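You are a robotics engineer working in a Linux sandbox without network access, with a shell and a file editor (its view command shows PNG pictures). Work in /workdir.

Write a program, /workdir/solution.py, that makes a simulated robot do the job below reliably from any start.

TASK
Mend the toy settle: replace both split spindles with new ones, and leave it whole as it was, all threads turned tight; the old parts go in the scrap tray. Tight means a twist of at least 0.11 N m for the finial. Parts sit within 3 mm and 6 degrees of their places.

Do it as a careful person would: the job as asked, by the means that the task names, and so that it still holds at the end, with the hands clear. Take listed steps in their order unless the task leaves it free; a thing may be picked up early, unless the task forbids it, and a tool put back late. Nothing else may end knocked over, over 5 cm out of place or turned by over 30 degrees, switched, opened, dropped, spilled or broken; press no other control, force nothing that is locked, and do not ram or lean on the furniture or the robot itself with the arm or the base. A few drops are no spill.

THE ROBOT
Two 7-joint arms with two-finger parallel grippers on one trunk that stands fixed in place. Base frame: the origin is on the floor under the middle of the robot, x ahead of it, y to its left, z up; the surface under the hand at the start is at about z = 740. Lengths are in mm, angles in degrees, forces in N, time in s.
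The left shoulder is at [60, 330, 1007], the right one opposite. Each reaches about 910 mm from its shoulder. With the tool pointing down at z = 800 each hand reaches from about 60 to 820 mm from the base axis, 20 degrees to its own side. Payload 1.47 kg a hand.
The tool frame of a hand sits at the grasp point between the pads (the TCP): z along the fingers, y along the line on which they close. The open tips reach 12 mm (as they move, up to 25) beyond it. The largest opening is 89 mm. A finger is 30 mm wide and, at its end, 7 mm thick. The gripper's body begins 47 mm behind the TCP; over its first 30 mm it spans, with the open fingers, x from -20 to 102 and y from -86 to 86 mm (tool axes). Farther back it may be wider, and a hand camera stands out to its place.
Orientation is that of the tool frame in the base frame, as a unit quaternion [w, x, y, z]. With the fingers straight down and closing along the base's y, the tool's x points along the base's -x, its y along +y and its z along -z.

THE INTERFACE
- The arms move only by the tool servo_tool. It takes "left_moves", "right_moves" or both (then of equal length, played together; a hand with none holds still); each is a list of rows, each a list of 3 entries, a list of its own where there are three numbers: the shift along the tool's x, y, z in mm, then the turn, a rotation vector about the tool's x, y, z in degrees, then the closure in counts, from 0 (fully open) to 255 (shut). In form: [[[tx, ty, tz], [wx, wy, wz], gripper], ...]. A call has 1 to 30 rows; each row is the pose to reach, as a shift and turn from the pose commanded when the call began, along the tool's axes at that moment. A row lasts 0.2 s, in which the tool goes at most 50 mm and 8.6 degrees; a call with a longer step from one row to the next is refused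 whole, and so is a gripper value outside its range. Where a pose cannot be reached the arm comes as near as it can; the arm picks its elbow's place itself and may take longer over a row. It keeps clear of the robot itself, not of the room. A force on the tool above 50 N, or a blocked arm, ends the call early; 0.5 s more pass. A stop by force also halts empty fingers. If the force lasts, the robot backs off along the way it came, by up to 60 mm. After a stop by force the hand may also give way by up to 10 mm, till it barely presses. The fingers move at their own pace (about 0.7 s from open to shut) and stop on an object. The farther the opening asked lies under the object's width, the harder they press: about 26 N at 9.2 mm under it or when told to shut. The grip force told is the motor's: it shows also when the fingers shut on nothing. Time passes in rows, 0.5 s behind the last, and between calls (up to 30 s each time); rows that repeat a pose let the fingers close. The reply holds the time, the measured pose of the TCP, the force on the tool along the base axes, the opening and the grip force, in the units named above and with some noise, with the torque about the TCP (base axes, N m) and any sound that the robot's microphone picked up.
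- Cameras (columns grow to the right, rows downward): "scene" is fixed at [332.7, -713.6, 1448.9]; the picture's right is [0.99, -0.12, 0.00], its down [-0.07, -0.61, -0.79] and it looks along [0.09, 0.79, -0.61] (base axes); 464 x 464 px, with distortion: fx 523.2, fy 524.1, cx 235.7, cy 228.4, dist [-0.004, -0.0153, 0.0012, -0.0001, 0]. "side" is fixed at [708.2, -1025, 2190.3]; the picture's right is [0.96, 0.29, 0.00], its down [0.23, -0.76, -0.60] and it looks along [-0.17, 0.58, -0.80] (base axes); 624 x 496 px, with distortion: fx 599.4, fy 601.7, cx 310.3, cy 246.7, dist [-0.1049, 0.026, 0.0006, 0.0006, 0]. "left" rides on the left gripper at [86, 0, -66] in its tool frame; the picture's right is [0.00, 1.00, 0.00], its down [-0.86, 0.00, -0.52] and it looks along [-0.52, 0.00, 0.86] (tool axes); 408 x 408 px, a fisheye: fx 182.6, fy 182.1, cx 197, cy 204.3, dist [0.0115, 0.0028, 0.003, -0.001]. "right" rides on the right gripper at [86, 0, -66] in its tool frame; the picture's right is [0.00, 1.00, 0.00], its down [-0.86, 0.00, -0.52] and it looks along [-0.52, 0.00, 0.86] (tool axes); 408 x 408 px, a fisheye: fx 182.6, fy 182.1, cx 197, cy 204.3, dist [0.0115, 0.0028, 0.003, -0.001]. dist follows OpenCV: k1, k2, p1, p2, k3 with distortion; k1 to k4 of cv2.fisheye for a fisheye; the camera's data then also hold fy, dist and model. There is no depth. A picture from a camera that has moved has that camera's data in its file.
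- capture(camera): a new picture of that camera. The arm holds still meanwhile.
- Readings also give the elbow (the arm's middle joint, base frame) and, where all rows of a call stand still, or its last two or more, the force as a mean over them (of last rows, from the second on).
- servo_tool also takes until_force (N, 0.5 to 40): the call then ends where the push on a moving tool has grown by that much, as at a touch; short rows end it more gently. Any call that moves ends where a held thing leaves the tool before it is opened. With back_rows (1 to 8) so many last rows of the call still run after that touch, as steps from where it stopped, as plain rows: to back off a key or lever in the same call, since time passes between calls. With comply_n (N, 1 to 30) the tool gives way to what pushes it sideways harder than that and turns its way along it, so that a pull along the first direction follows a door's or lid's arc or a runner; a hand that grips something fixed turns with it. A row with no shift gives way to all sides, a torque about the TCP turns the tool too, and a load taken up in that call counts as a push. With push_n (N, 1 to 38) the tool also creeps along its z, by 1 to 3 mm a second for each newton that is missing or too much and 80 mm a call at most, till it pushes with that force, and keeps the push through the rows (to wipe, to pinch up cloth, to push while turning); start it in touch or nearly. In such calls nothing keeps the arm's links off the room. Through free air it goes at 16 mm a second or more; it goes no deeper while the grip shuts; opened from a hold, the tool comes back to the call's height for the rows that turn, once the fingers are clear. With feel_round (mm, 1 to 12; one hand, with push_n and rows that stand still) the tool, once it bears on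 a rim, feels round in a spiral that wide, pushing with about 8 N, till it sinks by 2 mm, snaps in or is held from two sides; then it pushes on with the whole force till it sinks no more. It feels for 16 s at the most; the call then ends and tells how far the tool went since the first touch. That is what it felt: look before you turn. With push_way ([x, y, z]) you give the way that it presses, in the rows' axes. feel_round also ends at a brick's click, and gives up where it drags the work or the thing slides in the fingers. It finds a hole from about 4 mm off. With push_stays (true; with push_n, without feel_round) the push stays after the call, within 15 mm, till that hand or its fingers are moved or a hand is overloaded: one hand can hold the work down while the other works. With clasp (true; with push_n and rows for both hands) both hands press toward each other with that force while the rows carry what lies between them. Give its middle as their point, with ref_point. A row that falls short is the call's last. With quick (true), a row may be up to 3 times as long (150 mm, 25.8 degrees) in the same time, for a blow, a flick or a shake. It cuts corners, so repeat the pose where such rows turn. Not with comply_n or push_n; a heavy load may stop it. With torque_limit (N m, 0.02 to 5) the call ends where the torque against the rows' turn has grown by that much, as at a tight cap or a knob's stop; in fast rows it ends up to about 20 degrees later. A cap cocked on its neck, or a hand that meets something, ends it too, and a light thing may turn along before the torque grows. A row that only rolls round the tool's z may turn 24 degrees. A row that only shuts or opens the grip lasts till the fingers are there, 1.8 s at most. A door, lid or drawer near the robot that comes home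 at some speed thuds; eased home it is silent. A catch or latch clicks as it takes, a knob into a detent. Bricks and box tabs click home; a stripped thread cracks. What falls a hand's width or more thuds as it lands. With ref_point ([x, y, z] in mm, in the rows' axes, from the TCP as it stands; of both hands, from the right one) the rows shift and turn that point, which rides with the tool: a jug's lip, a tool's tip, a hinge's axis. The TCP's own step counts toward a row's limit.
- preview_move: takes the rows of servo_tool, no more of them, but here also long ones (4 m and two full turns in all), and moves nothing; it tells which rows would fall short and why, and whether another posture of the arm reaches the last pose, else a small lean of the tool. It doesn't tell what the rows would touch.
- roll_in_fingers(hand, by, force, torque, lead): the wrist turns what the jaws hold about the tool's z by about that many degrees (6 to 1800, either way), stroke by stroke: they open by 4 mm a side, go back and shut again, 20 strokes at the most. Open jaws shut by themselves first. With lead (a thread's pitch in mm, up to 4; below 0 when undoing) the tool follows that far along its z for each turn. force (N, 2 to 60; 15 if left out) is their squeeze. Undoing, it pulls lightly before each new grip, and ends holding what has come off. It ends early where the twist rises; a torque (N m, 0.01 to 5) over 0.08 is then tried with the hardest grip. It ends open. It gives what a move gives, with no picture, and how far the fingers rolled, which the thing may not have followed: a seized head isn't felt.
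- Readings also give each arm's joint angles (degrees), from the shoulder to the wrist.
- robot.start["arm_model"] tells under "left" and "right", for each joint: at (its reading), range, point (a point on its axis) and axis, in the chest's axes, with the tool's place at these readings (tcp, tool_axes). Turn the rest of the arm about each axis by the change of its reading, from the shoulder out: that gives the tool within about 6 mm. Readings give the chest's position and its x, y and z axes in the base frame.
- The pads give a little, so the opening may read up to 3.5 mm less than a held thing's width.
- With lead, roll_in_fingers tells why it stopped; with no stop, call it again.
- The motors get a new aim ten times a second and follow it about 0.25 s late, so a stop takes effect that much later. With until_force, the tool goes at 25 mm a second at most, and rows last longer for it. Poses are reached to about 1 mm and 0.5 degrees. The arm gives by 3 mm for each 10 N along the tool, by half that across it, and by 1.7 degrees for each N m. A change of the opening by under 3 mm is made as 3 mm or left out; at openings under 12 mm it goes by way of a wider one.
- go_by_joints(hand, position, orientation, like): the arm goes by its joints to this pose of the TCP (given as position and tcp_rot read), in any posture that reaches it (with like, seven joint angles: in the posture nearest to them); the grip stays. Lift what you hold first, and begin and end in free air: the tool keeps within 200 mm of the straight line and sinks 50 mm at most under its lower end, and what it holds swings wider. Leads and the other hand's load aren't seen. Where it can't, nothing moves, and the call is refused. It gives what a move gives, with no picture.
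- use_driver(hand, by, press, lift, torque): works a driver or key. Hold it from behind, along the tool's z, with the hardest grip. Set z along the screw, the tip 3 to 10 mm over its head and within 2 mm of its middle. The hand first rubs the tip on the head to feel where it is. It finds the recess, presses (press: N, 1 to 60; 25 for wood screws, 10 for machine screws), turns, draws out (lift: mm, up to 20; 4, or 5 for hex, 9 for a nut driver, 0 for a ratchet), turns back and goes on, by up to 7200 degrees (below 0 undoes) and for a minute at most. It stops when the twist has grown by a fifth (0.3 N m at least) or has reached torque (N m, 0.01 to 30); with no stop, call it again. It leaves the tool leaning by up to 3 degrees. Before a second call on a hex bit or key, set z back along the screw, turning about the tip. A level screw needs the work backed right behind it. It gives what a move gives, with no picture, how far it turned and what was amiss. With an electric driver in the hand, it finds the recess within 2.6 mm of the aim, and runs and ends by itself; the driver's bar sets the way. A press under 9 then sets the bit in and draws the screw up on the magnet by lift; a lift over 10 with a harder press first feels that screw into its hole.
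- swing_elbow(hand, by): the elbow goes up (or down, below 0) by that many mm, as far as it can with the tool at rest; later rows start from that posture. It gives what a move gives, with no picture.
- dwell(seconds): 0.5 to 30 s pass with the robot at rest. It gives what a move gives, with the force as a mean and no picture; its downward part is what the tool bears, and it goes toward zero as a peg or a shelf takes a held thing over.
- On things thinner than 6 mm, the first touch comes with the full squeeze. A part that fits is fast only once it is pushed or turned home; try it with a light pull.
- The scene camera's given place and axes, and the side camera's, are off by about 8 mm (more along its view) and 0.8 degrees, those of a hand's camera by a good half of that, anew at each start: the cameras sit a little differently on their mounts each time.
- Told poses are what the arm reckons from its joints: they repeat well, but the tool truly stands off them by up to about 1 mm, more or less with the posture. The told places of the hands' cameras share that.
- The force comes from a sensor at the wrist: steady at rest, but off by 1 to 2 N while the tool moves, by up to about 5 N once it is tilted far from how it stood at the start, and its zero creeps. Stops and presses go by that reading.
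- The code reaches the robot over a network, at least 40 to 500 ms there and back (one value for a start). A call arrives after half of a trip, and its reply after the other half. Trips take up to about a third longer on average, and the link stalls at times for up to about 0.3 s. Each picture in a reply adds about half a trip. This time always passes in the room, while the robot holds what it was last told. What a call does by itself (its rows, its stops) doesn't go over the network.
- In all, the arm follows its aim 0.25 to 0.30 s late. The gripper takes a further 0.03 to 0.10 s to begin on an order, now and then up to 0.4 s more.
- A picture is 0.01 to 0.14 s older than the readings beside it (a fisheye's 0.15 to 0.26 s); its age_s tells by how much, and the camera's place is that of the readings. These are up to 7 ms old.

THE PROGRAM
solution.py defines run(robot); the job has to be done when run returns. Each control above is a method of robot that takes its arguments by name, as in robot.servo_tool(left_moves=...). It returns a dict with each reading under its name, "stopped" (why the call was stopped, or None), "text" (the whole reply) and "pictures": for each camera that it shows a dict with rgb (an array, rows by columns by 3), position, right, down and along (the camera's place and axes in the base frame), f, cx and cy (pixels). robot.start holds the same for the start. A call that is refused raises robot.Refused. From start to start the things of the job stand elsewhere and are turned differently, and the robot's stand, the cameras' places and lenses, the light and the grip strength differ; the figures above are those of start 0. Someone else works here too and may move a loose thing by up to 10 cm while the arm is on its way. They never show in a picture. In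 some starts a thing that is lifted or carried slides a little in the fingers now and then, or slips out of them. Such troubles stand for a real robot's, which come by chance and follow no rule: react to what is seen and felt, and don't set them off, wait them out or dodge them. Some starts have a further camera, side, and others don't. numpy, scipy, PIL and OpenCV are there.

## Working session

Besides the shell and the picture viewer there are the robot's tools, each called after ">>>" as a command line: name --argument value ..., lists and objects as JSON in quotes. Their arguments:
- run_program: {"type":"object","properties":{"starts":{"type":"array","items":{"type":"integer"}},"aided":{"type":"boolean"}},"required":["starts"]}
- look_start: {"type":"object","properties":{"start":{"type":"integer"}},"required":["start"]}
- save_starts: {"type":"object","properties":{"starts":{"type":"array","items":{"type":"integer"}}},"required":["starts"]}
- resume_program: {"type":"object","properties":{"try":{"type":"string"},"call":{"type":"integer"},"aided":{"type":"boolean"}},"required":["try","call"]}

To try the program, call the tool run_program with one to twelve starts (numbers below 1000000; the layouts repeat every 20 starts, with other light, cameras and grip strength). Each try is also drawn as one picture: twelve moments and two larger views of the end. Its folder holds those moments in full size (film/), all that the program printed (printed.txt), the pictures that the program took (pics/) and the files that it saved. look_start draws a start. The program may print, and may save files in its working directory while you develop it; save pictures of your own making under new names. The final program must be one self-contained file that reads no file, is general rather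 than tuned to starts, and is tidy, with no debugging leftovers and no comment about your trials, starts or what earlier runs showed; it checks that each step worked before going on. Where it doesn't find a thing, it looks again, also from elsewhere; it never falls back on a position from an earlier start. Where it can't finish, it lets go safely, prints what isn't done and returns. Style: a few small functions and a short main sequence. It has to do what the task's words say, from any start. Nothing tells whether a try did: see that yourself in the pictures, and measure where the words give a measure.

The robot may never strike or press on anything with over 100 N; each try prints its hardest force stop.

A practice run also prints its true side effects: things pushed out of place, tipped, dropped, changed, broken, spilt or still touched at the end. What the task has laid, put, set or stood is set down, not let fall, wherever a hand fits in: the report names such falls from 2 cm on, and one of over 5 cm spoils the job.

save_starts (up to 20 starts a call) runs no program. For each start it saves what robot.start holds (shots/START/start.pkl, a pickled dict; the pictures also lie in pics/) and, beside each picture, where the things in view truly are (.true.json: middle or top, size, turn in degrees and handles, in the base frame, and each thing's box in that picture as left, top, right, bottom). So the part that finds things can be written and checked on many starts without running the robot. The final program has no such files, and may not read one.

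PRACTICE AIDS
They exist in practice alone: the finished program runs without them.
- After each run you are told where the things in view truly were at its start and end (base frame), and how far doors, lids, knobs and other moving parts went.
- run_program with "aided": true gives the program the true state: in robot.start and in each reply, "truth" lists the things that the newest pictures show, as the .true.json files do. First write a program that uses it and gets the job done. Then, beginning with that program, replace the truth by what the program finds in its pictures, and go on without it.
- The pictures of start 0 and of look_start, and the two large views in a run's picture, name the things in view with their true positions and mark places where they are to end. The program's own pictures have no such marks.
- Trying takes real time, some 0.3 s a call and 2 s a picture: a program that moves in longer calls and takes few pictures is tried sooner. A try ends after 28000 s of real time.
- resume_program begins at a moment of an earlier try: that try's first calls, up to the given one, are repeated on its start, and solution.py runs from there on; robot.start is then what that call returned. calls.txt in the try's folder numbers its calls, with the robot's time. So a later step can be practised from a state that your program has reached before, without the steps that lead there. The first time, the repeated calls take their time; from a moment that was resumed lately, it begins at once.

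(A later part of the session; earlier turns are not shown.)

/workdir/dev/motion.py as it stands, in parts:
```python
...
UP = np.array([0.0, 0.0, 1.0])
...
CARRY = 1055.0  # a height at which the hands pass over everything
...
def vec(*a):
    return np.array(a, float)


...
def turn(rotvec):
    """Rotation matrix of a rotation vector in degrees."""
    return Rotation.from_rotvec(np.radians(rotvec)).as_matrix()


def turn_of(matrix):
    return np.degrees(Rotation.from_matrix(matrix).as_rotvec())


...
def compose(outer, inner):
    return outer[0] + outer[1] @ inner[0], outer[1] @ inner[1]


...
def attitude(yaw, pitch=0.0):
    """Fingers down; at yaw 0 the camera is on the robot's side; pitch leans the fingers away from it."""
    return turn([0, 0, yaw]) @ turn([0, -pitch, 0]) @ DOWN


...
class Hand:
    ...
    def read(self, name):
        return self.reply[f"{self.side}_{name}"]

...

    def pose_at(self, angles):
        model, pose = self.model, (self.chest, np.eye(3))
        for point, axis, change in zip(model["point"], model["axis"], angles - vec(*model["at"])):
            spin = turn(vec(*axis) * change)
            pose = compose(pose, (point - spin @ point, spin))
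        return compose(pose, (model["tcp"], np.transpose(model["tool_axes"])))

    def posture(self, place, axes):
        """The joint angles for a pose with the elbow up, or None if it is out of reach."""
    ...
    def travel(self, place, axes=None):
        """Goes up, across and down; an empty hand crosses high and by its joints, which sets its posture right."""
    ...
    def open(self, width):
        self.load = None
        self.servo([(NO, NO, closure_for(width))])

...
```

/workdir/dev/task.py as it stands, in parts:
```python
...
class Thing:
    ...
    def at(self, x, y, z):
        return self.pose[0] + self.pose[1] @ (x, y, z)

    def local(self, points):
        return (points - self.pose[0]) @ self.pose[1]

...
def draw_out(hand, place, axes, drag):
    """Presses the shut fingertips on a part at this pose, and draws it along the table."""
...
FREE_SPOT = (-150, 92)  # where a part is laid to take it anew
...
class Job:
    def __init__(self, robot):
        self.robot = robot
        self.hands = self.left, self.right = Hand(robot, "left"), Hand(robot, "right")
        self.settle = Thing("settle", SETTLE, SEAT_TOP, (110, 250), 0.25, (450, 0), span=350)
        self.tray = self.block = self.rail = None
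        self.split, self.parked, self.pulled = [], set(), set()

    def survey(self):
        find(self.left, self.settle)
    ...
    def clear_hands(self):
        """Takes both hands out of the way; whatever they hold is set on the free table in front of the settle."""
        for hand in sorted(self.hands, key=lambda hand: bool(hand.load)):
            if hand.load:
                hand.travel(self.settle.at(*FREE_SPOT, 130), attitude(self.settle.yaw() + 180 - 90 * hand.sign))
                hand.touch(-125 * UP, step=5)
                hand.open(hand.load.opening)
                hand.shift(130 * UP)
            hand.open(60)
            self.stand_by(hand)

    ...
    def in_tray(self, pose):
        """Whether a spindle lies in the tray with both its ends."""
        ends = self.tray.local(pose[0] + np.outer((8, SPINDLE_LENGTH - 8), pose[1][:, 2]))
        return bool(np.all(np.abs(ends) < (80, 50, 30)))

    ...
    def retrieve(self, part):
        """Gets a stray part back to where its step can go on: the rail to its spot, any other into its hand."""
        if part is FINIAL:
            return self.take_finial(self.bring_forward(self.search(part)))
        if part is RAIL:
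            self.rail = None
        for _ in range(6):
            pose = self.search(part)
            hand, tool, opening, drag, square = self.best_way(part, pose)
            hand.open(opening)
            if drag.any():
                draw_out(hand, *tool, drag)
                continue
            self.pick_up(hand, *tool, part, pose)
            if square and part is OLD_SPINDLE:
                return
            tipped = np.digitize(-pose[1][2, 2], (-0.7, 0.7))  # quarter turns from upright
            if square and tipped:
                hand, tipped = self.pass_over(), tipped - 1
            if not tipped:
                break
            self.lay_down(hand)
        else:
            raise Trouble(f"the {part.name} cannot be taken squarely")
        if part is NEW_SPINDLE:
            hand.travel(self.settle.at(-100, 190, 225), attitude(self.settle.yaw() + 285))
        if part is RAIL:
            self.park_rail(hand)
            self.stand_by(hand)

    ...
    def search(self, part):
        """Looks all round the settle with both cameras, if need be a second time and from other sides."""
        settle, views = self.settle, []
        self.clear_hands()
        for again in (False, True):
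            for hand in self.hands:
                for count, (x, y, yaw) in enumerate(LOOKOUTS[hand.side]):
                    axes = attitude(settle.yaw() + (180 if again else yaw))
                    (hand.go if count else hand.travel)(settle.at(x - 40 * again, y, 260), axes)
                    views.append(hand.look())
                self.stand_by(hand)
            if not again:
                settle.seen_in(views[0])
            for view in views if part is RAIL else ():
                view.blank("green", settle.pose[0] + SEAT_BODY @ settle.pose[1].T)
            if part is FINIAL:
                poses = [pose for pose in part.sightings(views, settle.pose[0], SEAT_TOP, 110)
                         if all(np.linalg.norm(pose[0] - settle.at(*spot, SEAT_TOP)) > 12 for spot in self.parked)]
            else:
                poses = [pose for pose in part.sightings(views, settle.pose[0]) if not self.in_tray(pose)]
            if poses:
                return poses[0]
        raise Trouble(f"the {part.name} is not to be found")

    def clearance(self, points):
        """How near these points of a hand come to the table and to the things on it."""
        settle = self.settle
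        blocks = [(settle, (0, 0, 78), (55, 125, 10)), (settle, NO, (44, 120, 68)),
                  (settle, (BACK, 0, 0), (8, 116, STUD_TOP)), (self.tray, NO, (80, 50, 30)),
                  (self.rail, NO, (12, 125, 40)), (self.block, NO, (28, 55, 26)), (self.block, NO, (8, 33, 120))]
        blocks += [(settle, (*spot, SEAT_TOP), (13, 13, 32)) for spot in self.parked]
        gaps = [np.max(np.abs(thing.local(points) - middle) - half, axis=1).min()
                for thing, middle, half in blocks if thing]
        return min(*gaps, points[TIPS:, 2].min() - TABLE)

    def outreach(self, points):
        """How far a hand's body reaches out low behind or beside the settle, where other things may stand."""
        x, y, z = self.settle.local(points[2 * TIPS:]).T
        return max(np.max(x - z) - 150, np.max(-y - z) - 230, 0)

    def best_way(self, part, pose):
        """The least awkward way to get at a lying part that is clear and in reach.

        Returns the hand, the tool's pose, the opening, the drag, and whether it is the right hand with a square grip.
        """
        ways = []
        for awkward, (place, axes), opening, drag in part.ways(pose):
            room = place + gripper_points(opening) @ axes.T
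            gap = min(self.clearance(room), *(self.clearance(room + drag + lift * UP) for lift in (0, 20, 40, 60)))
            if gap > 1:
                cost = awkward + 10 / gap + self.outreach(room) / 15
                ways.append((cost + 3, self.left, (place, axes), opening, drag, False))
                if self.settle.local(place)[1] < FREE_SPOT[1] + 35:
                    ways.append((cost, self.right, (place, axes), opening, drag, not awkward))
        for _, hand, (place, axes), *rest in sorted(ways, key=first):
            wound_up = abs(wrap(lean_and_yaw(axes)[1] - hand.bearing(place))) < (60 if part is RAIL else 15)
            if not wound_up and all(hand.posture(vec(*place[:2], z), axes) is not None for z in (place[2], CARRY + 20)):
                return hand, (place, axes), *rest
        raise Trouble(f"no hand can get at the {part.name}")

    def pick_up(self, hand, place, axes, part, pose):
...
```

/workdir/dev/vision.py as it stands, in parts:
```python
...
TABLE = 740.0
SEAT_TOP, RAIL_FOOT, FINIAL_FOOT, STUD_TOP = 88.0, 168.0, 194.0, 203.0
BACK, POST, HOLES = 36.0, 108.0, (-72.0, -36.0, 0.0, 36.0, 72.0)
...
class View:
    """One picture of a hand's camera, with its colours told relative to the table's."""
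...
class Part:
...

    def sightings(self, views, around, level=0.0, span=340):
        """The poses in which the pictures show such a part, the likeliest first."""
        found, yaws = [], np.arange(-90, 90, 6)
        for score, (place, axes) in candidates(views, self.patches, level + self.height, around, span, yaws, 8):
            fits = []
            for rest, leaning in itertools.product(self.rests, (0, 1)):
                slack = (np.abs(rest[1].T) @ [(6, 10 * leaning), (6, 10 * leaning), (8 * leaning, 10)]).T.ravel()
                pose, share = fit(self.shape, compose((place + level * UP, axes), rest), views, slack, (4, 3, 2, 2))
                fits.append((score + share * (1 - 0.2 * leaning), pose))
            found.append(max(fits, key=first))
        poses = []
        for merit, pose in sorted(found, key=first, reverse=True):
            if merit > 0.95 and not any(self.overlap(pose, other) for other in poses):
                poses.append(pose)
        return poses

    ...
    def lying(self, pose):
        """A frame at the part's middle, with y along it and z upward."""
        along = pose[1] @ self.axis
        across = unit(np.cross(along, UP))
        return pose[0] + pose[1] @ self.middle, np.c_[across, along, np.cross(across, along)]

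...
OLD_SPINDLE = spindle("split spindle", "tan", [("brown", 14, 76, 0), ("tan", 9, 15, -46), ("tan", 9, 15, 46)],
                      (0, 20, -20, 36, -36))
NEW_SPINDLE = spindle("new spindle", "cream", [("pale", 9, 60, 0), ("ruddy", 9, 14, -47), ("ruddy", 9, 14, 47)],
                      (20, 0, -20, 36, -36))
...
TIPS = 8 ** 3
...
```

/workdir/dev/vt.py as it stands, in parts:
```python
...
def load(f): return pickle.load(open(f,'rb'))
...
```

View /workdir/runs/041_start73/film.png

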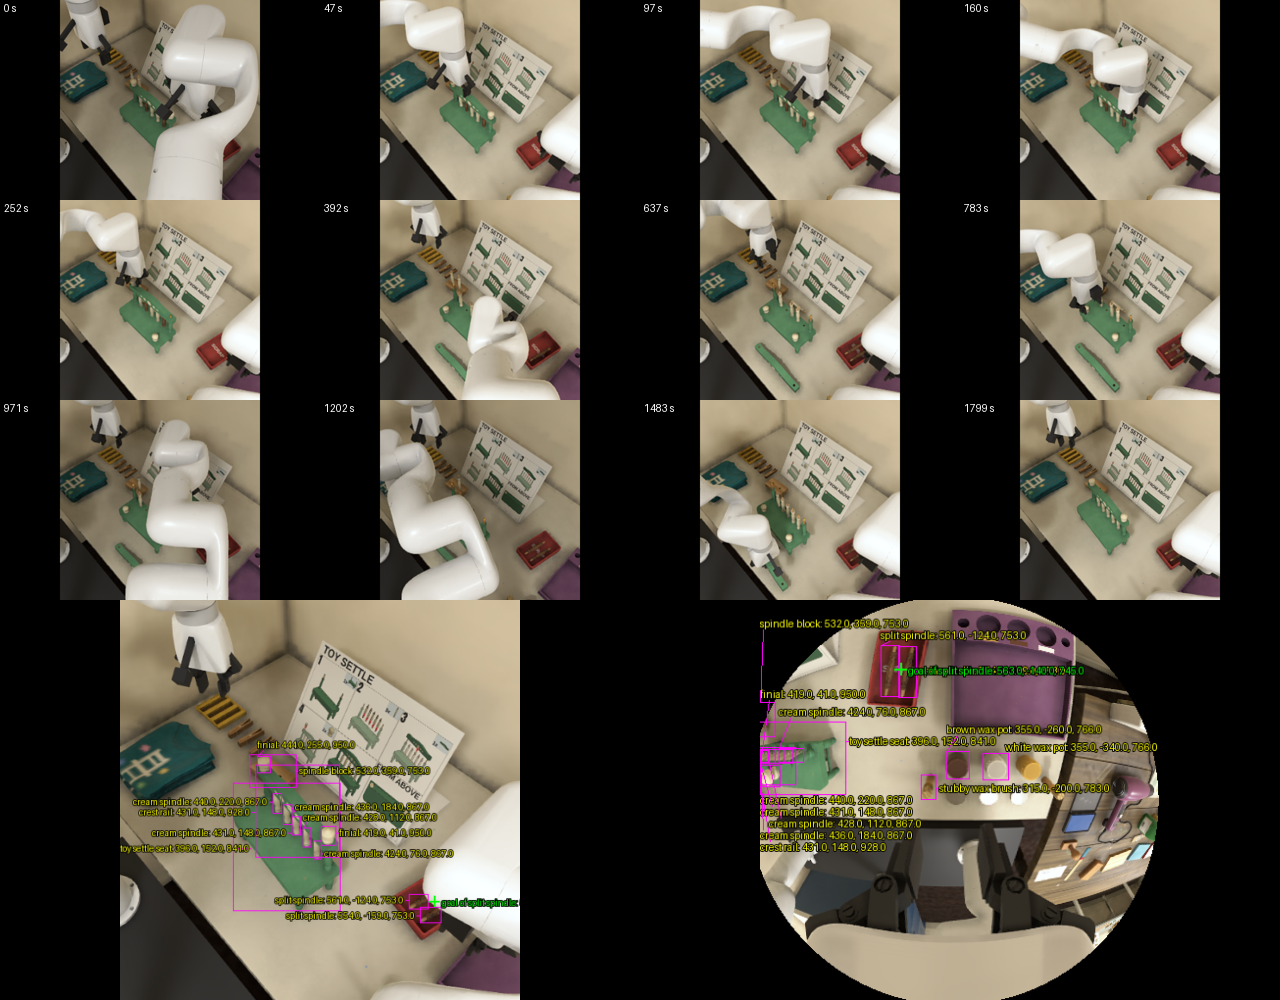

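```bash
cd /workdir/dev && cat > fa.py <<'EOF'
import pickle,sys
exec(open('motion.py').read()); exec(open('vision.py').read()); exec(open('task.py').read())
np.set_printoptions(precision=0,suppress=True,linewidth=200)
class R: start=pickle.load(open('../shots/0/start.pkl','rb')); Refused=RuntimeError
job=Job(R)
def joints(h,angles):
    model, pose, pts = h.model, (h.chest, np.eye(3)), []
    for point, axis, change in zip(model["point"], model["axis"], angles - vec(*model["at"])):
        spin = turn(vec(*axis) * change)
        pose = compose(pose, (point - spin @ point, spin)); pts.append((pose[0]+pose[1]@point, pose[1]@axis))
    return pts
h=job.right
J=vec(36.8, 47.2, 9.7, 83.8, 50.6, 29.3, -91.0)
for p,a in joints(h,J): print(p,np.round(a*100))
print(h.pose_at(J)[0], 'stud',STUD_TOP+740, BACK, POST)
EOF
python3 fa.py; grep -h "el\[" ../runs/041_start67/log.txt | sed -n '/^329 /p;/^33[0-3] /p' | cut -c1-200
```

```text
[  60. -330. 1007.] [  0.   0. 100.]
[  60. -330. 1007.] [-60.  80.   0.]
[ 232. -201. 1206.] [59. 44. 68.]
[ 255. -173. 1168.] [-68.  72.  12.]
[ 466.   55. 1005.] [ 50.  58. -65.]
[ 466.   55. 1005.] [-2. 75. 66.]
[543. 120. 934.] [  1.  66. -75.]
[544. 219. 821.] stud 943.0 36.0 108.0
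329 servo {'until_force': 5} t=521.3 rt=635 r [584.6, 106.8, 797.6] q[-0.312, 0.682, 0.639, 0.169] F[0.3, -0.4, -0.5] T[0.11, 0.05, 0.03] w25.9/0.1 el[286.9, -215.9, 1161.0] J[25.5, 48.6, 5.9, 81.9, 4
330 servo {'until_force': 3.0} t=526.9 rt=639 r [585.1, 106.9, 772.8] q[-0.312, 0.682, 0.639, 0.168] F[0.2, -0.4, -0.4] T[0.1, 0.05, 0.02] w25.9/0.1 el[294.0, -212.9, 1149.0] J[25.2, 51.5, 6.6, 81.1, 
331 servo  t=528.5 rt=640 r [585.1, 106.9, 772.8] q[-0.312, 0.682, 0.639, 0.168] F[0.1, -0.3, -0.4] T[0.09, 0.03, 0.0] w14.4/27.5 el[294.0, -212.9, 1149.0] J[25.2, 51.5, 6.6, 81.1, 49.9, 48.3, -92.1] 
332 servo {'until_force': 5} t=529.9 rt=641 r [584.4, 107.0, 792.9] q[-0.312, 0.682, 0.639, 0.168] F[0.4, -0.2, -0.8] T[0.1, 0.08, 0.04] w14.4/27.2 el[289.0, -215.9, 1158.9] J[25.2, 49.2, 6.4, 81.8, 4
333 servo  t=534.6 rt=646 r [584.4, 107.2, 1000.2] q[-0.312, 0.682, 0.639, 0.169] F[0.3, -0.2, -0.5] T[0.08, 0.05, 0.03] w14.4/27.8 el[246.1, -237.0, 1220.0] J[25.9, 34.1, 3.3, 74.2, 42.3, 67.0, -73.4
```

```bash
cd /workdir/dev && cp task.py task_v8.py && cp motion.py motion_v8.py && python3 - <<'EOF'
def ed(a,b):
    fs=[f for f in ('motion.py','vision.py','task.py') if a in open(f).read()]
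    assert len(fs)==1,a
    s=open(fs[0]).read(); assert s.count(a)==1,a; open(fs[0],'w').write(s.replace(a,b))
ed('''    def pose_at(self, angles):
        model, pose = self.model, (self.chest, np.eye(3))
        for point, axis, change in zip(model["point"], model["axis"], angles - vec(*model["at"])):
            spin = turn(vec(*axis) * change)
            pose = compose(pose, (point - spin @ point, spin))
        return compose(pose, (model["tcp"], np.transpose(model["tool_axes"])))
''','''    def link_at(self, angles):
        """Where the first joints, at these angles, carry the rest of the arm's model."""
        model, pose = self.model, (self.chest, np.eye(3))
        for point, axis, told, angle in zip(model["point"], model["axis"], model["at"], angles):
            spin = turn(vec(*axis) * (angle - told))
            pose = compose(pose, (point - spin @ point, spin))
        return pose

    def pose_at(self, angles):
        return compose(self.link_at(angles), (self.model["tcp"], np.transpose(self.model["tool_axes"])))

    def wrist_at(self, angles):
        return compose(self.link_at(angles[:4]), (self.model["point"][4], np.eye(3)))[0]
''')
ed('''        self.split, self.parked, self.pulled = [], set(), set()
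''','''        self.split, self.parked, self.pulled = [], set(), set()
        self.failed = []  # tool poses from which a stray part could not be got
''')
ed('''                hand.travel(self.settle.at(*FREE_SPOT, 130), attitude(self.settle.yaw() + 180 - 90 * hand.sign))
''','''                axes = attitude(self.settle.yaw() + 180 - 90 * hand.sign)
                aside = axes @ (hand.held[0] + hand.held[1] @ hand.load.middle) * (1, 1, 0)
                hand.travel(self.settle.at(*FREE_SPOT, 130) - aside, axes)
''')
ed('''            hand.open(opening)
            if drag.any():
                draw_out(hand, *tool, drag)
                continue
            self.pick_up(hand, *tool, part, pose)
''','''            hand.open(opening)
            self.failed.append(tool)
            if drag.any():
                draw_out(hand, *tool, drag)
                continue
            self.pick_up(hand, *tool, part, pose)
            self.failed.clear()
''')
ed('''                poses = [pose for pose in part.sightings(views, settle.pose[0]) if not self.in_tray(pose)]
''','''                poses = [pose for pose in part.sightings(views, settle.pose[0], 0, 440 if again else 340)
                         if not self.in_tray(pose)]
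''')
ed('''    def sightings(self, views, around, level=0.0, span=340):''','''    def sightings(self, views, around, level, span):''')
ed('''        """How near these points of a hand come to the table and to the things on it."""''','''        """How near these points come to the things on the table."""''')
ed('''        gaps = [np.max(np.abs(thing.local(points) - middle) - half, axis=1).min()
                for thing, middle, half in blocks if thing]
        return min(*gaps, points[TIPS:, 2].min() - TABLE)
''','''        return min(np.max(np.abs(thing.local(points) - middle) - half, axis=-1).min()
                   for thing, middle, half in blocks if thing)
''')
ed('''    def best_way(self, part, pose):
''','''    def in_reach(self, hand, place, axes):
        """Whether the arm can come straight down to this pose, with its forearm clear."""
        low = hand.posture(place, axes)
        return (low is not None and self.clearance(hand.wrist_at(low)) > 70
                and hand.posture(vec(*place[:2], CARRY + 20), axes) is not None)

    def failures_near(self, place, axes):
        return sum(np.linalg.norm(place - other) < 25 and np.linalg.norm(turn_of(axes.T @ other_axes)) < 15
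                   for other, other_axes in self.failed)

    def best_way(self, part, pose):
''')
ed('''            gap = min(self.clearance(room), *(self.clearance(room + drag + lift * UP) for lift in (0, 20, 40, 60)))
            if gap > 1:
                cost = awkward + 10 / gap + self.outreach(room) / 15
''','''            gap = min(room[TIPS:, 2].min() - TABLE, self.clearance(room),
                      *(self.clearance(room + drag + lift * UP) for lift in (0, 20, 40, 60)))
            if gap > 1:
                cost = awkward + 10 / gap + self.outreach(room) / 15 + 4 * self.failures_near(place, axes)
''')
ed('''            if not wound_up and all(hand.posture(vec(*place[:2], z), axes) is not None for z in (place[2], CARRY + 20)):
''','''            if not wound_up and self.in_reach(hand, place, axes):
''')
EOF
grep -n "sightings(" task.py vision.py | cut -c1-150; grep -n "def local" -A3 vision.py
cat > fb.py <<'EOF'
import pickle,sys,glob,time
from multiprocessing import Pool
def build(files):
    ns={}
    for f in files: exec(open(f).read(),ns)
    return ns
NEW=build(['motion.py','vision.py','task.py']); OLD=build(['motion_v8.py','vision.py','task_v8.py'])
import numpy as np
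class R: start=pickle.load(open('../shots/0/start.pkl','rb')); Refused=RuntimeError
def case(a):
    seat,partn,x,y,yaw=a; out=[]
    for N in (OLD,NEW):
        job=N['Job'](R); s=job.settle; s.pose=(N['vec'](*seat,740),np.eye(3))
        job.tray=N['Thing']("t",N['TRAY'],30,(160,100),0.6,s.at(120,-270,0),0)
        job.block=N['Thing']("b",N['BLOCK'],26,(56,110),0.4,s.at(110,225,0),0)
        if partn!='RAIL': job.rail=N['Thing']("r",N['LOOSE_RAIL'],33,(24,250),0.6,s.at(-145,-100,0),0)
        job.parked=set(N['FINIAL_SPOTS'].values()); part=N[partn]
        pose=N['compose']((s.at(x,y,0),N['turn']([0,0,yaw])),part.rests[0])
        try:
            h,(p,A),op,drag,sq=job.best_way(part,pose)
            nj=NEW['Job'](R); hh=nj.left if h.side=='left' else nj.right
            w=hh.wrist_at(hh.posture(p,A)); nj.__dict__.update({k:getattr(job,k) for k in('settle','tray','block','rail','parked')})
            out.append('%s%s l%d w%d'%(h.side[0],'D' if drag.any() else 'S' if sq else '',np.linalg.norm(N['lean_and_yaw'](A)[0]),nj.clearance(w)))
        except N['Trouble']: out.append('NONE')
    return a,out
if __name__=='__main__':
    C=[(seat,'NEW_SPINDLE',x,y,yaw) for seat in((410,40),(410,140),(510,40),(460,140)) for x in (95,122) for y in(-90,0,60,120) for yaw in(2,25)]
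    C+=[(seat,'RAIL',x,y,0) for seat in((410,40),(410,140),(510,40)) for x,y in((-80,-26),(-118,-50),(-145,-100))]
    t=time.time(); res=Pool(6).map(case,C)
    for a,(o,n) in res:
        if o!=n or n=='NONE': print(a,o,'->',n)
    print(len(res),'cases; least wrist gap',min(int(n.split('w')[1]) for _,(o,n) in res if n!='NONE'),int(time.time()-t),'s')
EOF
OMP_NUM_THREADS=1 OPENBLAS_NUM_THREADS=1 timeout 250 python3 fb.py
```

```text
task.py:513:            if sum(map(self.in_tray, OLD_SPINDLE.sightings([view], tray.pose[0], 5.5, 70))) >= len(self.pulled):
task.py:622:                poses = [pose for pose in part.sightings(views, settle.pose[0], SEAT_TOP, 110)
task.py:625:                poses = [pose for pose in part.sightings(views, settle.pose[0], 0, 440 if again else 340)
vision.py:329:    def sightings(self, views, around, level, span):
((410, 40), 'NEW_SPINDLE', 95, 60, 25) r l39 w64 -> r l23 w80
((410, 40), 'NEW_SPINDLE', 95, 120, 25) r l39 w62 -> r l41 w100
((410, 40), 'NEW_SPINDLE', 122, -90, 2) rS l0 w69 -> r l11 w82
((410, 40), 'NEW_SPINDLE', 122, -90, 25) rS l0 w69 -> r l11 w70
((410, 40), 'NEW_SPINDLE', 122, 0, 2) rS l0 w69 -> r l11 w81
((410, 40), 'NEW_SPINDLE', 122, 0, 25) rS l0 w69 -> r l11 w72
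((410, 40), 'NEW_SPINDLE', 122, 60, 2) rS l0 w69 -> r l16 w72
((410, 40), 'NEW_SPINDLE', 122, 60, 25) rS l0 w69 -> r l11 w73
((410, 40), 'NEW_SPINDLE', 122, 120, 2) r l11 w57 -> l l11 w82
((410, 40), 'NEW_SPINDLE', 122, 120, 25) l l0 w69 -> l l11 w79
((410, 140), 'NEW_SPINDLE', 95, 0, 25) r l39 w65 -> r l41 w100
((410, 140), 'NEW_SPINDLE', 95, 60, 25) r l39 w62 -> l l16 w86
((410, 140), 'NEW_SPINDLE', 95, 120, 25) r l39 w62 -> l l16 w86
((410, 140), 'NEW_SPINDLE', 122, -90, 2) rS l0 w69 -> r l16 w74
((410, 140), 'NEW_SPINDLE', 122, -90, 25) rS l0 w69 -> r l39 w101
((410, 140), 'NEW_SPINDLE', 122, 0, 2) r l11 w58 -> l l11 w82
((410, 140), 'NEW_SPINDLE', 122, 0, 25) r l11 w64 -> l l11 w79
((410, 140), 'NEW_SPINDLE', 122, 60, 2) r l39 w22 -> l l11 w82
((410, 140), 'NEW_SPINDLE', 122, 60, 25) r l39 w65 -> l l11 w79
((410, 140), 'NEW_SPINDLE', 122, 120, 2) l l0 w69 -> l l11 w83
((410, 140), 'NEW_SPINDLE', 122, 120, 25) l l0 w69 -> l l11 w78
((510, 40), 'NEW_SPINDLE', 95, 0, 2) NONE -> NONE
((510, 40), 'NEW_SPINDLE', 95, 0, 25) r l39 w65 -> NONE
((510, 40), 'NEW_SPINDLE', 95, 60, 2) NONE -> NONE
((510, 40), 'NEW_SPINDLE', 95, 60, 25) l l16 w69 -> NONE
((510, 40), 'NEW_SPINDLE', 95, 120, 2) NONE -> NONE
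((510, 40), 'NEW_SPINDLE', 122, -90, 2) rS l0 w69 -> r l39 w92
((510, 40), 'NEW_SPINDLE', 122, -90, 25) rS l0 w69 -> r l39 w101
((510, 40), 'NEW_SPINDLE', 122, 0, 2) r l19 w52 -> r l41 w74
((510, 40), 'NEW_SPINDLE', 122, 0, 25) l l11 w55 -> r l41 w72
((510, 40), 'NEW_SPINDLE', 122, 60, 2) r l39 w24 -> l l19 w74
((510, 40), 'NEW_SPINDLE', 122, 60, 25) l l0 w69 -> l l16 w70
((510, 40), 'NEW_SPINDLE', 122, 120, 2) l l0 w69 -> l l11 w74
((510, 40), 'NEW_SPINDLE', 122, 120, 25) l l0 w69 -> l l11 w78
((460, 140), 'NEW_SPINDLE', 95, 60, 25) r l39 w61 -> l l16 w86
((460, 140), 'NEW_SPINDLE', 122, -90, 2) rS l0 w69 -> r l39 w98
((460, 140), 'NEW_SPINDLE', 122, -90, 25) rS l0 w69 -> r l39 w105
((460, 140), 'NEW_SPINDLE', 122, 0, 2) r l39 w25 -> l l11 w82
((460, 140), 'NEW_SPINDLE', 122, 0, 25) r l39 w65 -> l l11 w79
((460, 140), 'NEW_SPINDLE', 122, 60, 2) r l39 w17 -> l l11 w82
((460, 140), 'NEW_SPINDLE', 122, 60, 25) l l0 w69 -> l l11 w78
((460, 140), 'NEW_SPINDLE', 122, 120, 2) l l0 w69 -> l l11 w83
((460, 140), 'NEW_SPINDLE', 122, 120, 25) l l0 w69 -> l l11 w77
73 cases; least wrist gap 70 101 s
```

```bash
cd /workdir/dev && cat > fc.py <<'EOF'
import pickle,glob,time,types
for f in ('motion.py','vision.py','task.py'): exec(open(f).read())
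def view(f):
    d=pickle.load(open(f,'rb')); r=d['read']; c=d['cam']
    w,x,y,z=r[c+'_tcp_rot']; pose=(vec(*r[c+'_position']),Rotation.from_quat([x,y,z,w]).as_matrix())
    h=types.SimpleNamespace(pose=lambda:pose,camera=d['extra']['camera'],mount=d['extra']['mount'],side=c,read=lambda n:r[c+'_'+n],load=None)
    return View(h,d['pic'])
for run,seat in (('041_start63',(409,39,740)),('041_start61',(410,41,740)),('041_start71',(411,141,740))):
    fs=[f for f in sorted(glob.glob(f'../runs/{run}/snap_*search.pkl'))][-18:]
    V=[view(f) for f in fs]
    for span in (340,440):
        t=time.time(); P=NEW_SPINDLE.sightings(V,vec(*seat),0,span)
        print(run,len(V),span,[np.round(NEW_SPINDLE.lying(p)[0]).tolist() for p in P],round(time.time()-t,1))
    print('  old', [np.round(OLD_SPINDLE.lying(p)[0]).tolist() for p in OLD_SPINDLE.sightings(V,vec(*seat),0,440)])
EOF
timeout 200 python3 fc.py
```

```text
041_start63 18 340 [] 4.9
041_start63 18 440 [] 5.5
  old [[576.0, -262.0, 754.0], [566.0, -234.0, 754.0]]
041_start61 18 340 [] 4.5
041_start61 18 440 [] 4.6
  old [[511.0, -265.0, 755.0], [517.0, -233.0, 755.0]]
041_start71 18 340 [] 4.7
041_start71 18 440 [] 4.9
  old [[560.0, -134.0, 752.0], [561.0, -102.0, 753.0]]
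```

```bash
cd /workdir/dev && ls && wc -l motion.py vision.py task.py && diff task_v8.py task.py; diff motion_v8.py motion.py
```

```text
bench.py
c1.py
cam.py
cf.py
debug.py
e1.py
e2.py
e3.py
e4.py
e5.py
e6.py
e7.py
e8.py
e9.py
ed.py
ed1.py
ed2.py
ed3.py
ed4.py
elb.py
f.py
fa.py
failover.py
fb.py
fc.py
final_a.py
g1.py
held.py
ho.py
inject.py
kin.py
lg.py
lib0.py
lib1.py
lost.py
m1.py
m2.py
m3.py
m4.py
m5.py
m6.py
m7.py
m8.py
mk.sh
mont.py
motion.py
motion_v2.py
motion_v3.py
motion_v4.py
motion_v4pre.py
motion_v5.py
motion_v6.py
motion_v7.py
motion_v8.py
mv.py
n1.py
n2.py
o1.py
p1.py
q1.py
q2.py
q3.py
r1.py
rc.py
rc2.py
res.py
s1.py
s2.py
s3.py
sl3.py
slips.py
slips2.py
st.py
st1.py
state.py
t1.py
t10.py
t11.py
t12.py
t13.py
t14.py
t15.py
t16.py
t2.py
t20.py
t21.py
t22.py
t23.py
t3.py
t4.py
t5.py
t6.py
t7.py
t8.py
t9.py
task.py
task_v1.py
task_v2.py
task_v3.py
task_v4.py
task_v5.py
task_v6.py
task_v7.py
task_v8.py
tq.py
tr.py
tw.py
vision.py
vision_v2.py
vision_v3.py
vision_v4.py
vision_v4pre.py
vision_v5.py
vision_v6.py
vision_v7.py
vt.py
wrap.py
x.py
x1.py
x2.py
x3.py
x4.py
x5.py
x6.py
x7.py
x8.py
  289 motion.py
  398 vision.py
  745 task.py
 1432 total
205a206
>         self.failed = []  # tool poses from which a stray part could not be got
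271c272,274
<                 hand.travel(self.settle.at(*FREE_SPOT, 130), attitude(self.settle.yaw() + 180 - 90 * hand.sign))
---
>                 axes = attitude(self.settle.yaw() + 180 - 90 * hand.sign)
>                 aside = axes @ (hand.held[0] + hand.held[1] @ hand.load.middle) * (1, 1, 0)
>                 hand.travel(self.settle.at(*FREE_SPOT, 130) - aside, axes)
562a566
>             self.failed.append(tool)
566a571
>             self.failed.clear()
620c625,626
<                 poses = [pose for pose in part.sightings(views, settle.pose[0]) if not self.in_tray(pose)]
---
>                 poses = [pose for pose in part.sightings(views, settle.pose[0], 0, 440 if again else 340)
>                          if not self.in_tray(pose)]
626c632
<         """How near these points of a hand come to the table and to the things on it."""
---
>         """How near these points come to the things on the table."""
632,634c638,639
<         gaps = [np.max(np.abs(thing.local(points) - middle) - half, axis=1).min()
<                 for thing, middle, half in blocks if thing]
<         return min(*gaps, points[TIPS:, 2].min() - TABLE)
---
>         return min(np.max(np.abs(thing.local(points) - middle) - half, axis=-1).min()
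>                    for thing, middle, half in blocks if thing)
640a646,655
>     def in_reach(self, hand, place, axes):
>         """Whether the arm can come straight down to this pose, with its forearm clear."""
>         low = hand.posture(place, axes)
>         return (low is not None and self.clearance(hand.wrist_at(low)) > 70
>                 and hand.posture(vec(*place[:2], CARRY + 20), axes) is not None)
> 
>     def failures_near(self, place, axes):
>         return sum(np.linalg.norm(place - other) < 25 and np.linalg.norm(turn_of(axes.T @ other_axes)) < 15
>                    for other, other_axes in self.failed)
> 
649c664,665
<             gap = min(self.clearance(room), *(self.clearance(room + drag + lift * UP) for lift in (0, 20, 40, 60)))
---
>             gap = min(room[TIPS:, 2].min() - TABLE, self.clearance(room),
>                       *(self.clearance(room + drag + lift * UP) for lift in (0, 20, 40, 60)))
651c667
<                 cost = awkward + 10 / gap + self.outreach(room) / 15
---
>                 cost = awkward + 10 / gap + self.outreach(room) / 15 + 4 * self.failures_near(place, axes)
657c673
<             if not wound_up and all(hand.posture(vec(*place[:2], z), axes) is not None for z in (place[2], CARRY + 20)):
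---
>             if not wound_up and self.in_reach(hand, place, axes):
121c121,122
<     def pose_at(self, angles):
---
>     def link_at(self, angles):
>         """Where the first joints, at these angles, carry the rest of the arm's model."""
123,124c124,125
<         for point, axis, change in zip(model["point"], model["axis"], angles - vec(*model["at"])):
<             spin = turn(vec(*axis) * change)
---
>         for point, axis, told, angle in zip(model["point"], model["axis"], model["at"], angles):
>             spin = turn(vec(*axis) * (angle - told))
126c127,133
<         return compose(pose, (model["tcp"], np.transpose(model["tool_axes"])))
---
>         return pose
> 
>     def pose_at(self, angles):
>         return compose(self.link_at(angles), (self.model["tcp"], np.transpose(self.model["tool_axes"])))
> 
>     def wrist_at(self, angles):
>         return compose(self.link_at(angles[:4]), (self.model["point"][4], np.eye(3)))[0]
```

```bash
cd /workdir/dev && cat motion.py
```

```text
"""Mends the toy settle: finials and rail off, split spindles to the tray, new ones in, rail and finials back on.

Things are found by laying their silhouettes on the hand cameras' pictures; holes and studs are then felt for.
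Lengths are in mm, angles in degrees, forces in N and twists in N m. A pose is (place, axes) in the base frame.
"""
import itertools

import cv2
import numpy as np
from scipy.ndimage import gaussian_filter1d
from scipy.optimize import least_squares
from scipy.spatial.transform import Rotation

DOWN = np.diag([-1.0, 1.0, -1.0])
UP = np.array([0.0, 0.0, 1.0])
NO = (0, 0, 0)  # no shift, or no turn
SHUT = 255
CARRY = 1055.0  # a height at which the hands pass over everything


class Trouble(Exception):
    """A step did not work out; astray is the part that has to be looked for, if any."""

    def __init__(self, message, astray=None):
        super().__init__(message)
        self.astray = astray


# ---------------------------------------------------------------- poses

def vec(*a):
    return np.array(a, float)


def first(items):
    return items[0]


def unit(a):
    return a / (np.linalg.norm(a, axis=-1, keepdims=True) + 1e-12)


def turn(rotvec):
    """Rotation matrix of a rotation vector in degrees."""
    return Rotation.from_rotvec(np.radians(rotvec)).as_matrix()


def turn_of(matrix):
    return np.degrees(Rotation.from_matrix(matrix).as_rotvec())


def heading(matrix):
    return np.degrees(np.arctan2(matrix[1, 0], matrix[0, 0]))


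def wrap(angle, period=360.0):
    return (angle + period / 2) % period - period / 2


def compose(outer, inner):
    return outer[0] + outer[1] @ inner[0], outer[1] @ inner[1]


def inverse(pose):
    return -pose[1].T @ pose[0], pose[1].T


def told_frame(picture):
    axes = np.array([picture["right"], picture["down"], picture["along"]], float).T
    return vec(*picture["position"]), Rotation.from_matrix(axes).as_matrix()


def attitude(yaw, pitch=0.0):
    """Fingers down; at yaw 0 the camera is on the robot's side; pitch leans the fingers away from it."""
    return turn([0, 0, yaw]) @ turn([0, -pitch, 0]) @ DOWN


def lean_and_yaw(matrix):
    axis = np.cross(-UP, matrix[:, 2])
    size = np.linalg.norm(axis)
    lean = axis / (size + 1e-12) * np.degrees(np.arctan2(size, -matrix[2, 2]))
    return lean, heading(turn(-lean) @ matrix @ DOWN)


# ---------------------------------------------------------------- the arms

def closure_for(width):
    return int(np.clip(round((88.9 - width) / 0.3486), 0, SHUT))


class Hand:
    """One arm: its readings, its commanded pose and its moves in the base frame."""

    def __init__(self, robot, side):
        self.robot, self.side = robot, side
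        self.sign = 1 if side == "left" else -1
        self.model, self.chest = robot.start["arm_model"][side], vec(*robot.start["chest position"])
        self.shoulder = self.chest + self.model["point"][0]
        self.reply = robot.start
        self.aim = self.pose()
        self.closure, self.load, self.width, self.held = 0, None, 0.0, None
        self.mount = np.zeros(6)
        self.camera = compose(inverse(self.aim), told_frame(robot.start["pictures"][side]))

    def read(self, name):
        return self.reply[f"{self.side}_{name}"]

    def pose(self):
        w, x, y, z = self.read("tcp_rot")
        return vec(*self.read("position")), Rotation.from_quat([x, y, z, w]).as_matrix()

    def yaw(self):
        """The tool's yaw, counted through the wrist's whole range."""
        j = self.read("joint angles")
        rough = j[6] + 180 - j[0] - j[2] * np.cos(np.radians(j[1])) + j[4] * np.cos(np.radians(j[5]))
        return self.sign * rough + wrap(lean_and_yaw(self.aim[1])[1] - self.sign * rough)

    def bearing(self, point):
        return np.degrees(np.arctan2(point[1] - self.shoulder[1], point[0] - self.shoulder[0]))

    def link_at(self, angles):
        """Where the first joints, at these angles, carry the rest of the arm's model."""
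        model, pose = self.model, (self.chest, np.eye(3))
        for point, axis, told, angle in zip(model["point"], model["axis"], model["at"], angles):
            spin = turn(vec(*axis) * (angle - told))
            pose = compose(pose, (point - spin @ point, spin))
        return pose

    def pose_at(self, angles):
        return compose(self.link_at(angles), (self.model["tcp"], np.transpose(self.model["tool_axes"])))

    def wrist_at(self, angles):
        return compose(self.link_at(angles[:4]), (self.model["point"][4], np.eye(3)))[0]

    def posture(self, place, axes):
        """The joint angles for a pose with the elbow up, or None if it is out of reach."""
        def miss(angles):
            now, now_axes = self.pose_at(angles)
            return np.r_[now - place, 5 * turn_of(now_axes.T @ axes), 0.01 * angles[2]]

        shoulder = -self.sign * self.bearing(place)
        wrist = wrap(self.sign * lean_and_yaw(axes)[1] - 180 + shoulder)
        low, high = np.transpose(self.model["range"]) + vec(5, -5)[:, None]
        guess = np.clip((shoulder, 0, 0, 100, 0, 80, wrist), low + 1, high - 1)
        found = least_squares(miss, guess, bounds=(low, high), max_nfev=40)
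        return found.x if found.cost < 0.5 else None

    def servo(self, rows, **options):
        """Plays rows of (shift, turn[, closure]); returns why it stopped, or None."""
        rows = [[[float(v) for v in r[0]], [float(v) for v in r[1]], int(r[2] if len(r) > 2 else self.closure)]
                for r in rows]
        self.reply = self.robot.servo_tool(**{f"{self.side}_moves": rows}, **options)
        self.closure = rows[-1][2]
        place, axes = self.aim
        place, axes = place + axes @ rows[-1][0], axes @ turn(rows[-1][1])
        now, now_axes = self.pose()
        miss = turn_of(axes.T @ now_axes)
        if self.reply["stopped"] or "push_n" in options or np.linalg.norm(now - place) > 3 or np.linalg.norm(miss) > 2:
            self.aim = now, now_axes
        else:
            self.aim = (place + now) / 2, axes @ turn(miss / 2)
        self.check_load()
        return self.reply["stopped"]

    def hold(self, part, pose):
        """Notes that the fingers have this part, which is at this pose now."""
        self.load, self.width, self.held = part, self.read("gripper_width"), compose(inverse(self.pose()), pose)

    def check_load(self):
        if self.load and self.read("gripper_width") < 0.65 * self.width:
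            part, self.load = self.load, None
            raise Trouble(f"the {part.name} slipped out of the {self.side} hand", part)

    def roll(self, angle):
        count = min(int(np.ceil(abs(angle) / (12 if self.load else 23.5))), 30)
        return self.servo([(NO, (0, 0, angle * i / count)) for i in range(1, count + 1)])

    def rows_to(self, place, axes, step):
        start, start_axes = self.aim
        shift, change = start_axes.T @ (place - start), turn_of(start_axes.T @ axes)
        count = int(np.ceil(max(np.linalg.norm(shift) / step, np.linalg.norm(change) / 8, 1)))
        shares = np.linspace(0, 1, min(count, 30) + 1)[1:]
        if self.load and step > 10:
            shares = (1 - np.cos(np.linspace(0, np.pi, min(3 * count, 30) + 1)[1:])) / 2
            shares *= 160 / max(np.linalg.norm(change), 160)  # the most that such rows can turn
        return [(shift * share, change * share) for share in shares]

    def go(self, place, axes=None, step=45, within=3.0):
        """Goes straight to a pose, rolling the way that the wrist's range allows, and checks the arrival."""
        place = vec(*place)
        axes = self.aim[1] if axes is None else axes
        bearing = self.bearing(place)
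        spin = bearing + self.sign * (self.sign * (lean_and_yaw(axes)[1] - bearing) % 360) - self.yaw()
        stopped = None
        if abs(spin) > 25 and self.aim[1][2, 2] < -0.2:
            stopped = self.roll(-spin)
            self.raise_elbow()
        for _ in range(4):
            stopped = stopped or self.servo(self.rows_to(place, axes, step))
            if stopped:
                raise Trouble(f"the {self.side} hand was stopped on its way: {stopped}")
            now, now_axes = self.pose()
            miss, skew = np.linalg.norm(now - place), np.linalg.norm(turn_of(now_axes.T @ axes))
            if miss < within and skew < within * 0.7:
                return
        raise Trouble(f"the {self.side} hand did not reach {np.round(place)}")

    def shift(self, by, **options):
        self.go(self.aim[0] + by, **options)

    def rise(self, level=CARRY):
        """Goes straight up; a leaning tool comes upright where the arm would fall short otherwise."""
        place = vec(*self.aim[0][:2], level)
        if level > self.aim[0][2] + 5 and self.servo(self.rows_to(place, self.aim[1], 30)):
            raise Trouble(f"the {self.side} hand was stopped on its way up: {self.reply['stopped']}")
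        if self.height() < level - 20:
            self.go(place, attitude(self.yaw()), within=40)

    def travel(self, place, axes=None):
        """Goes up, across and down; an empty hand crosses high and by its joints, which sets its posture right."""
        place, axes = vec(*place), self.aim[1] if axes is None else axes
        far = np.linalg.norm((place - self.aim[0])[:2]) > 40 or np.linalg.norm(turn_of(axes.T @ self.aim[1])) > 25
        by_joints = far and not self.load
        level = max(CARRY if by_joints else min(self.aim[0][2], CARRY), place[2])
        self.rise(level)
        if not (by_joints and self.unfold(vec(*place[:2], level), axes)) and level > place[2] + 5:
            self.go((*place[:2], level), axes, within=20)
        self.go(place, axes)
        self.raise_elbow()

    def unfold(self, place, axes):
        """Goes to a pose by the joints; False if it can't."""
        like = self.posture(place, axes)
        if like is None:
            return False
        x, y, z, w = Rotation.from_matrix(axes).as_quat().tolist()
        try:
            self.reply = self.robot.go_by_joints(hand=self.side, position=place.tolist(), orientation=[w, x, y, z],
                                                 like=like.tolist())
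        except self.robot.Refused:
            return False
        self.aim = self.pose()
        return not self.reply["stopped"]

    def holding(self, place, axes):
        """The tool's pose that puts the held part at this pose."""
        return compose((place, axes), inverse(self.held))

    def raise_elbow(self):
        """Keeps the elbow from straying out to the side, where the room may end."""
        wrist = self.aim[0] - 250 * self.aim[1][:, 2]
        if abs(unit(np.cross(UP, wrist - self.shoulder)) @ (self.read("elbow") - self.shoulder)) > 80:
            self.reply = self.robot.swing_elbow(hand=self.side, by=150)

    def ease(self, place, axes=None):
        """Goes slowly to a pose where nothing should be in the way."""
        axes = self.aim[1] if axes is None else axes
        if self.servo(self.rows_to(place, axes, 5), until_force=5):
            raise Trouble(f"the {self.side} hand was stopped: {self.reply['stopped']}")
        if np.linalg.norm(self.pose()[0] - place) > 1.3:
            self.go(place, axes)

    def touch(self, by, force=3.0, step=2.0):
        """Moves by this much at most; True if it met something."""
        return bool(self.servo(self.rows_to(self.aim[0] + by, self.aim[1], step), until_force=force))

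    def press(self, force):
        self.servo([(NO, NO)] * 4, push_n=force)

    def height(self):
        return self.read("position")[2]

    def rest(self):
        """Stands still for a moment; returns the upward force on the tool."""
        self.reply = self.robot.dwell(seconds=0.5)
        self.check_load()
        return self.read("ft_force")[2]

    def look(self):
        self.rest()
        return View(self, self.robot.capture(camera=self.side)["pictures"][self.side])

    def open(self, width):
        self.load = None
        self.servo([(NO, NO, closure_for(width))])

    def shut(self):
        self.servo([(NO, NO, SHUT)] * 2)
        return self.read("gripper_width")
```

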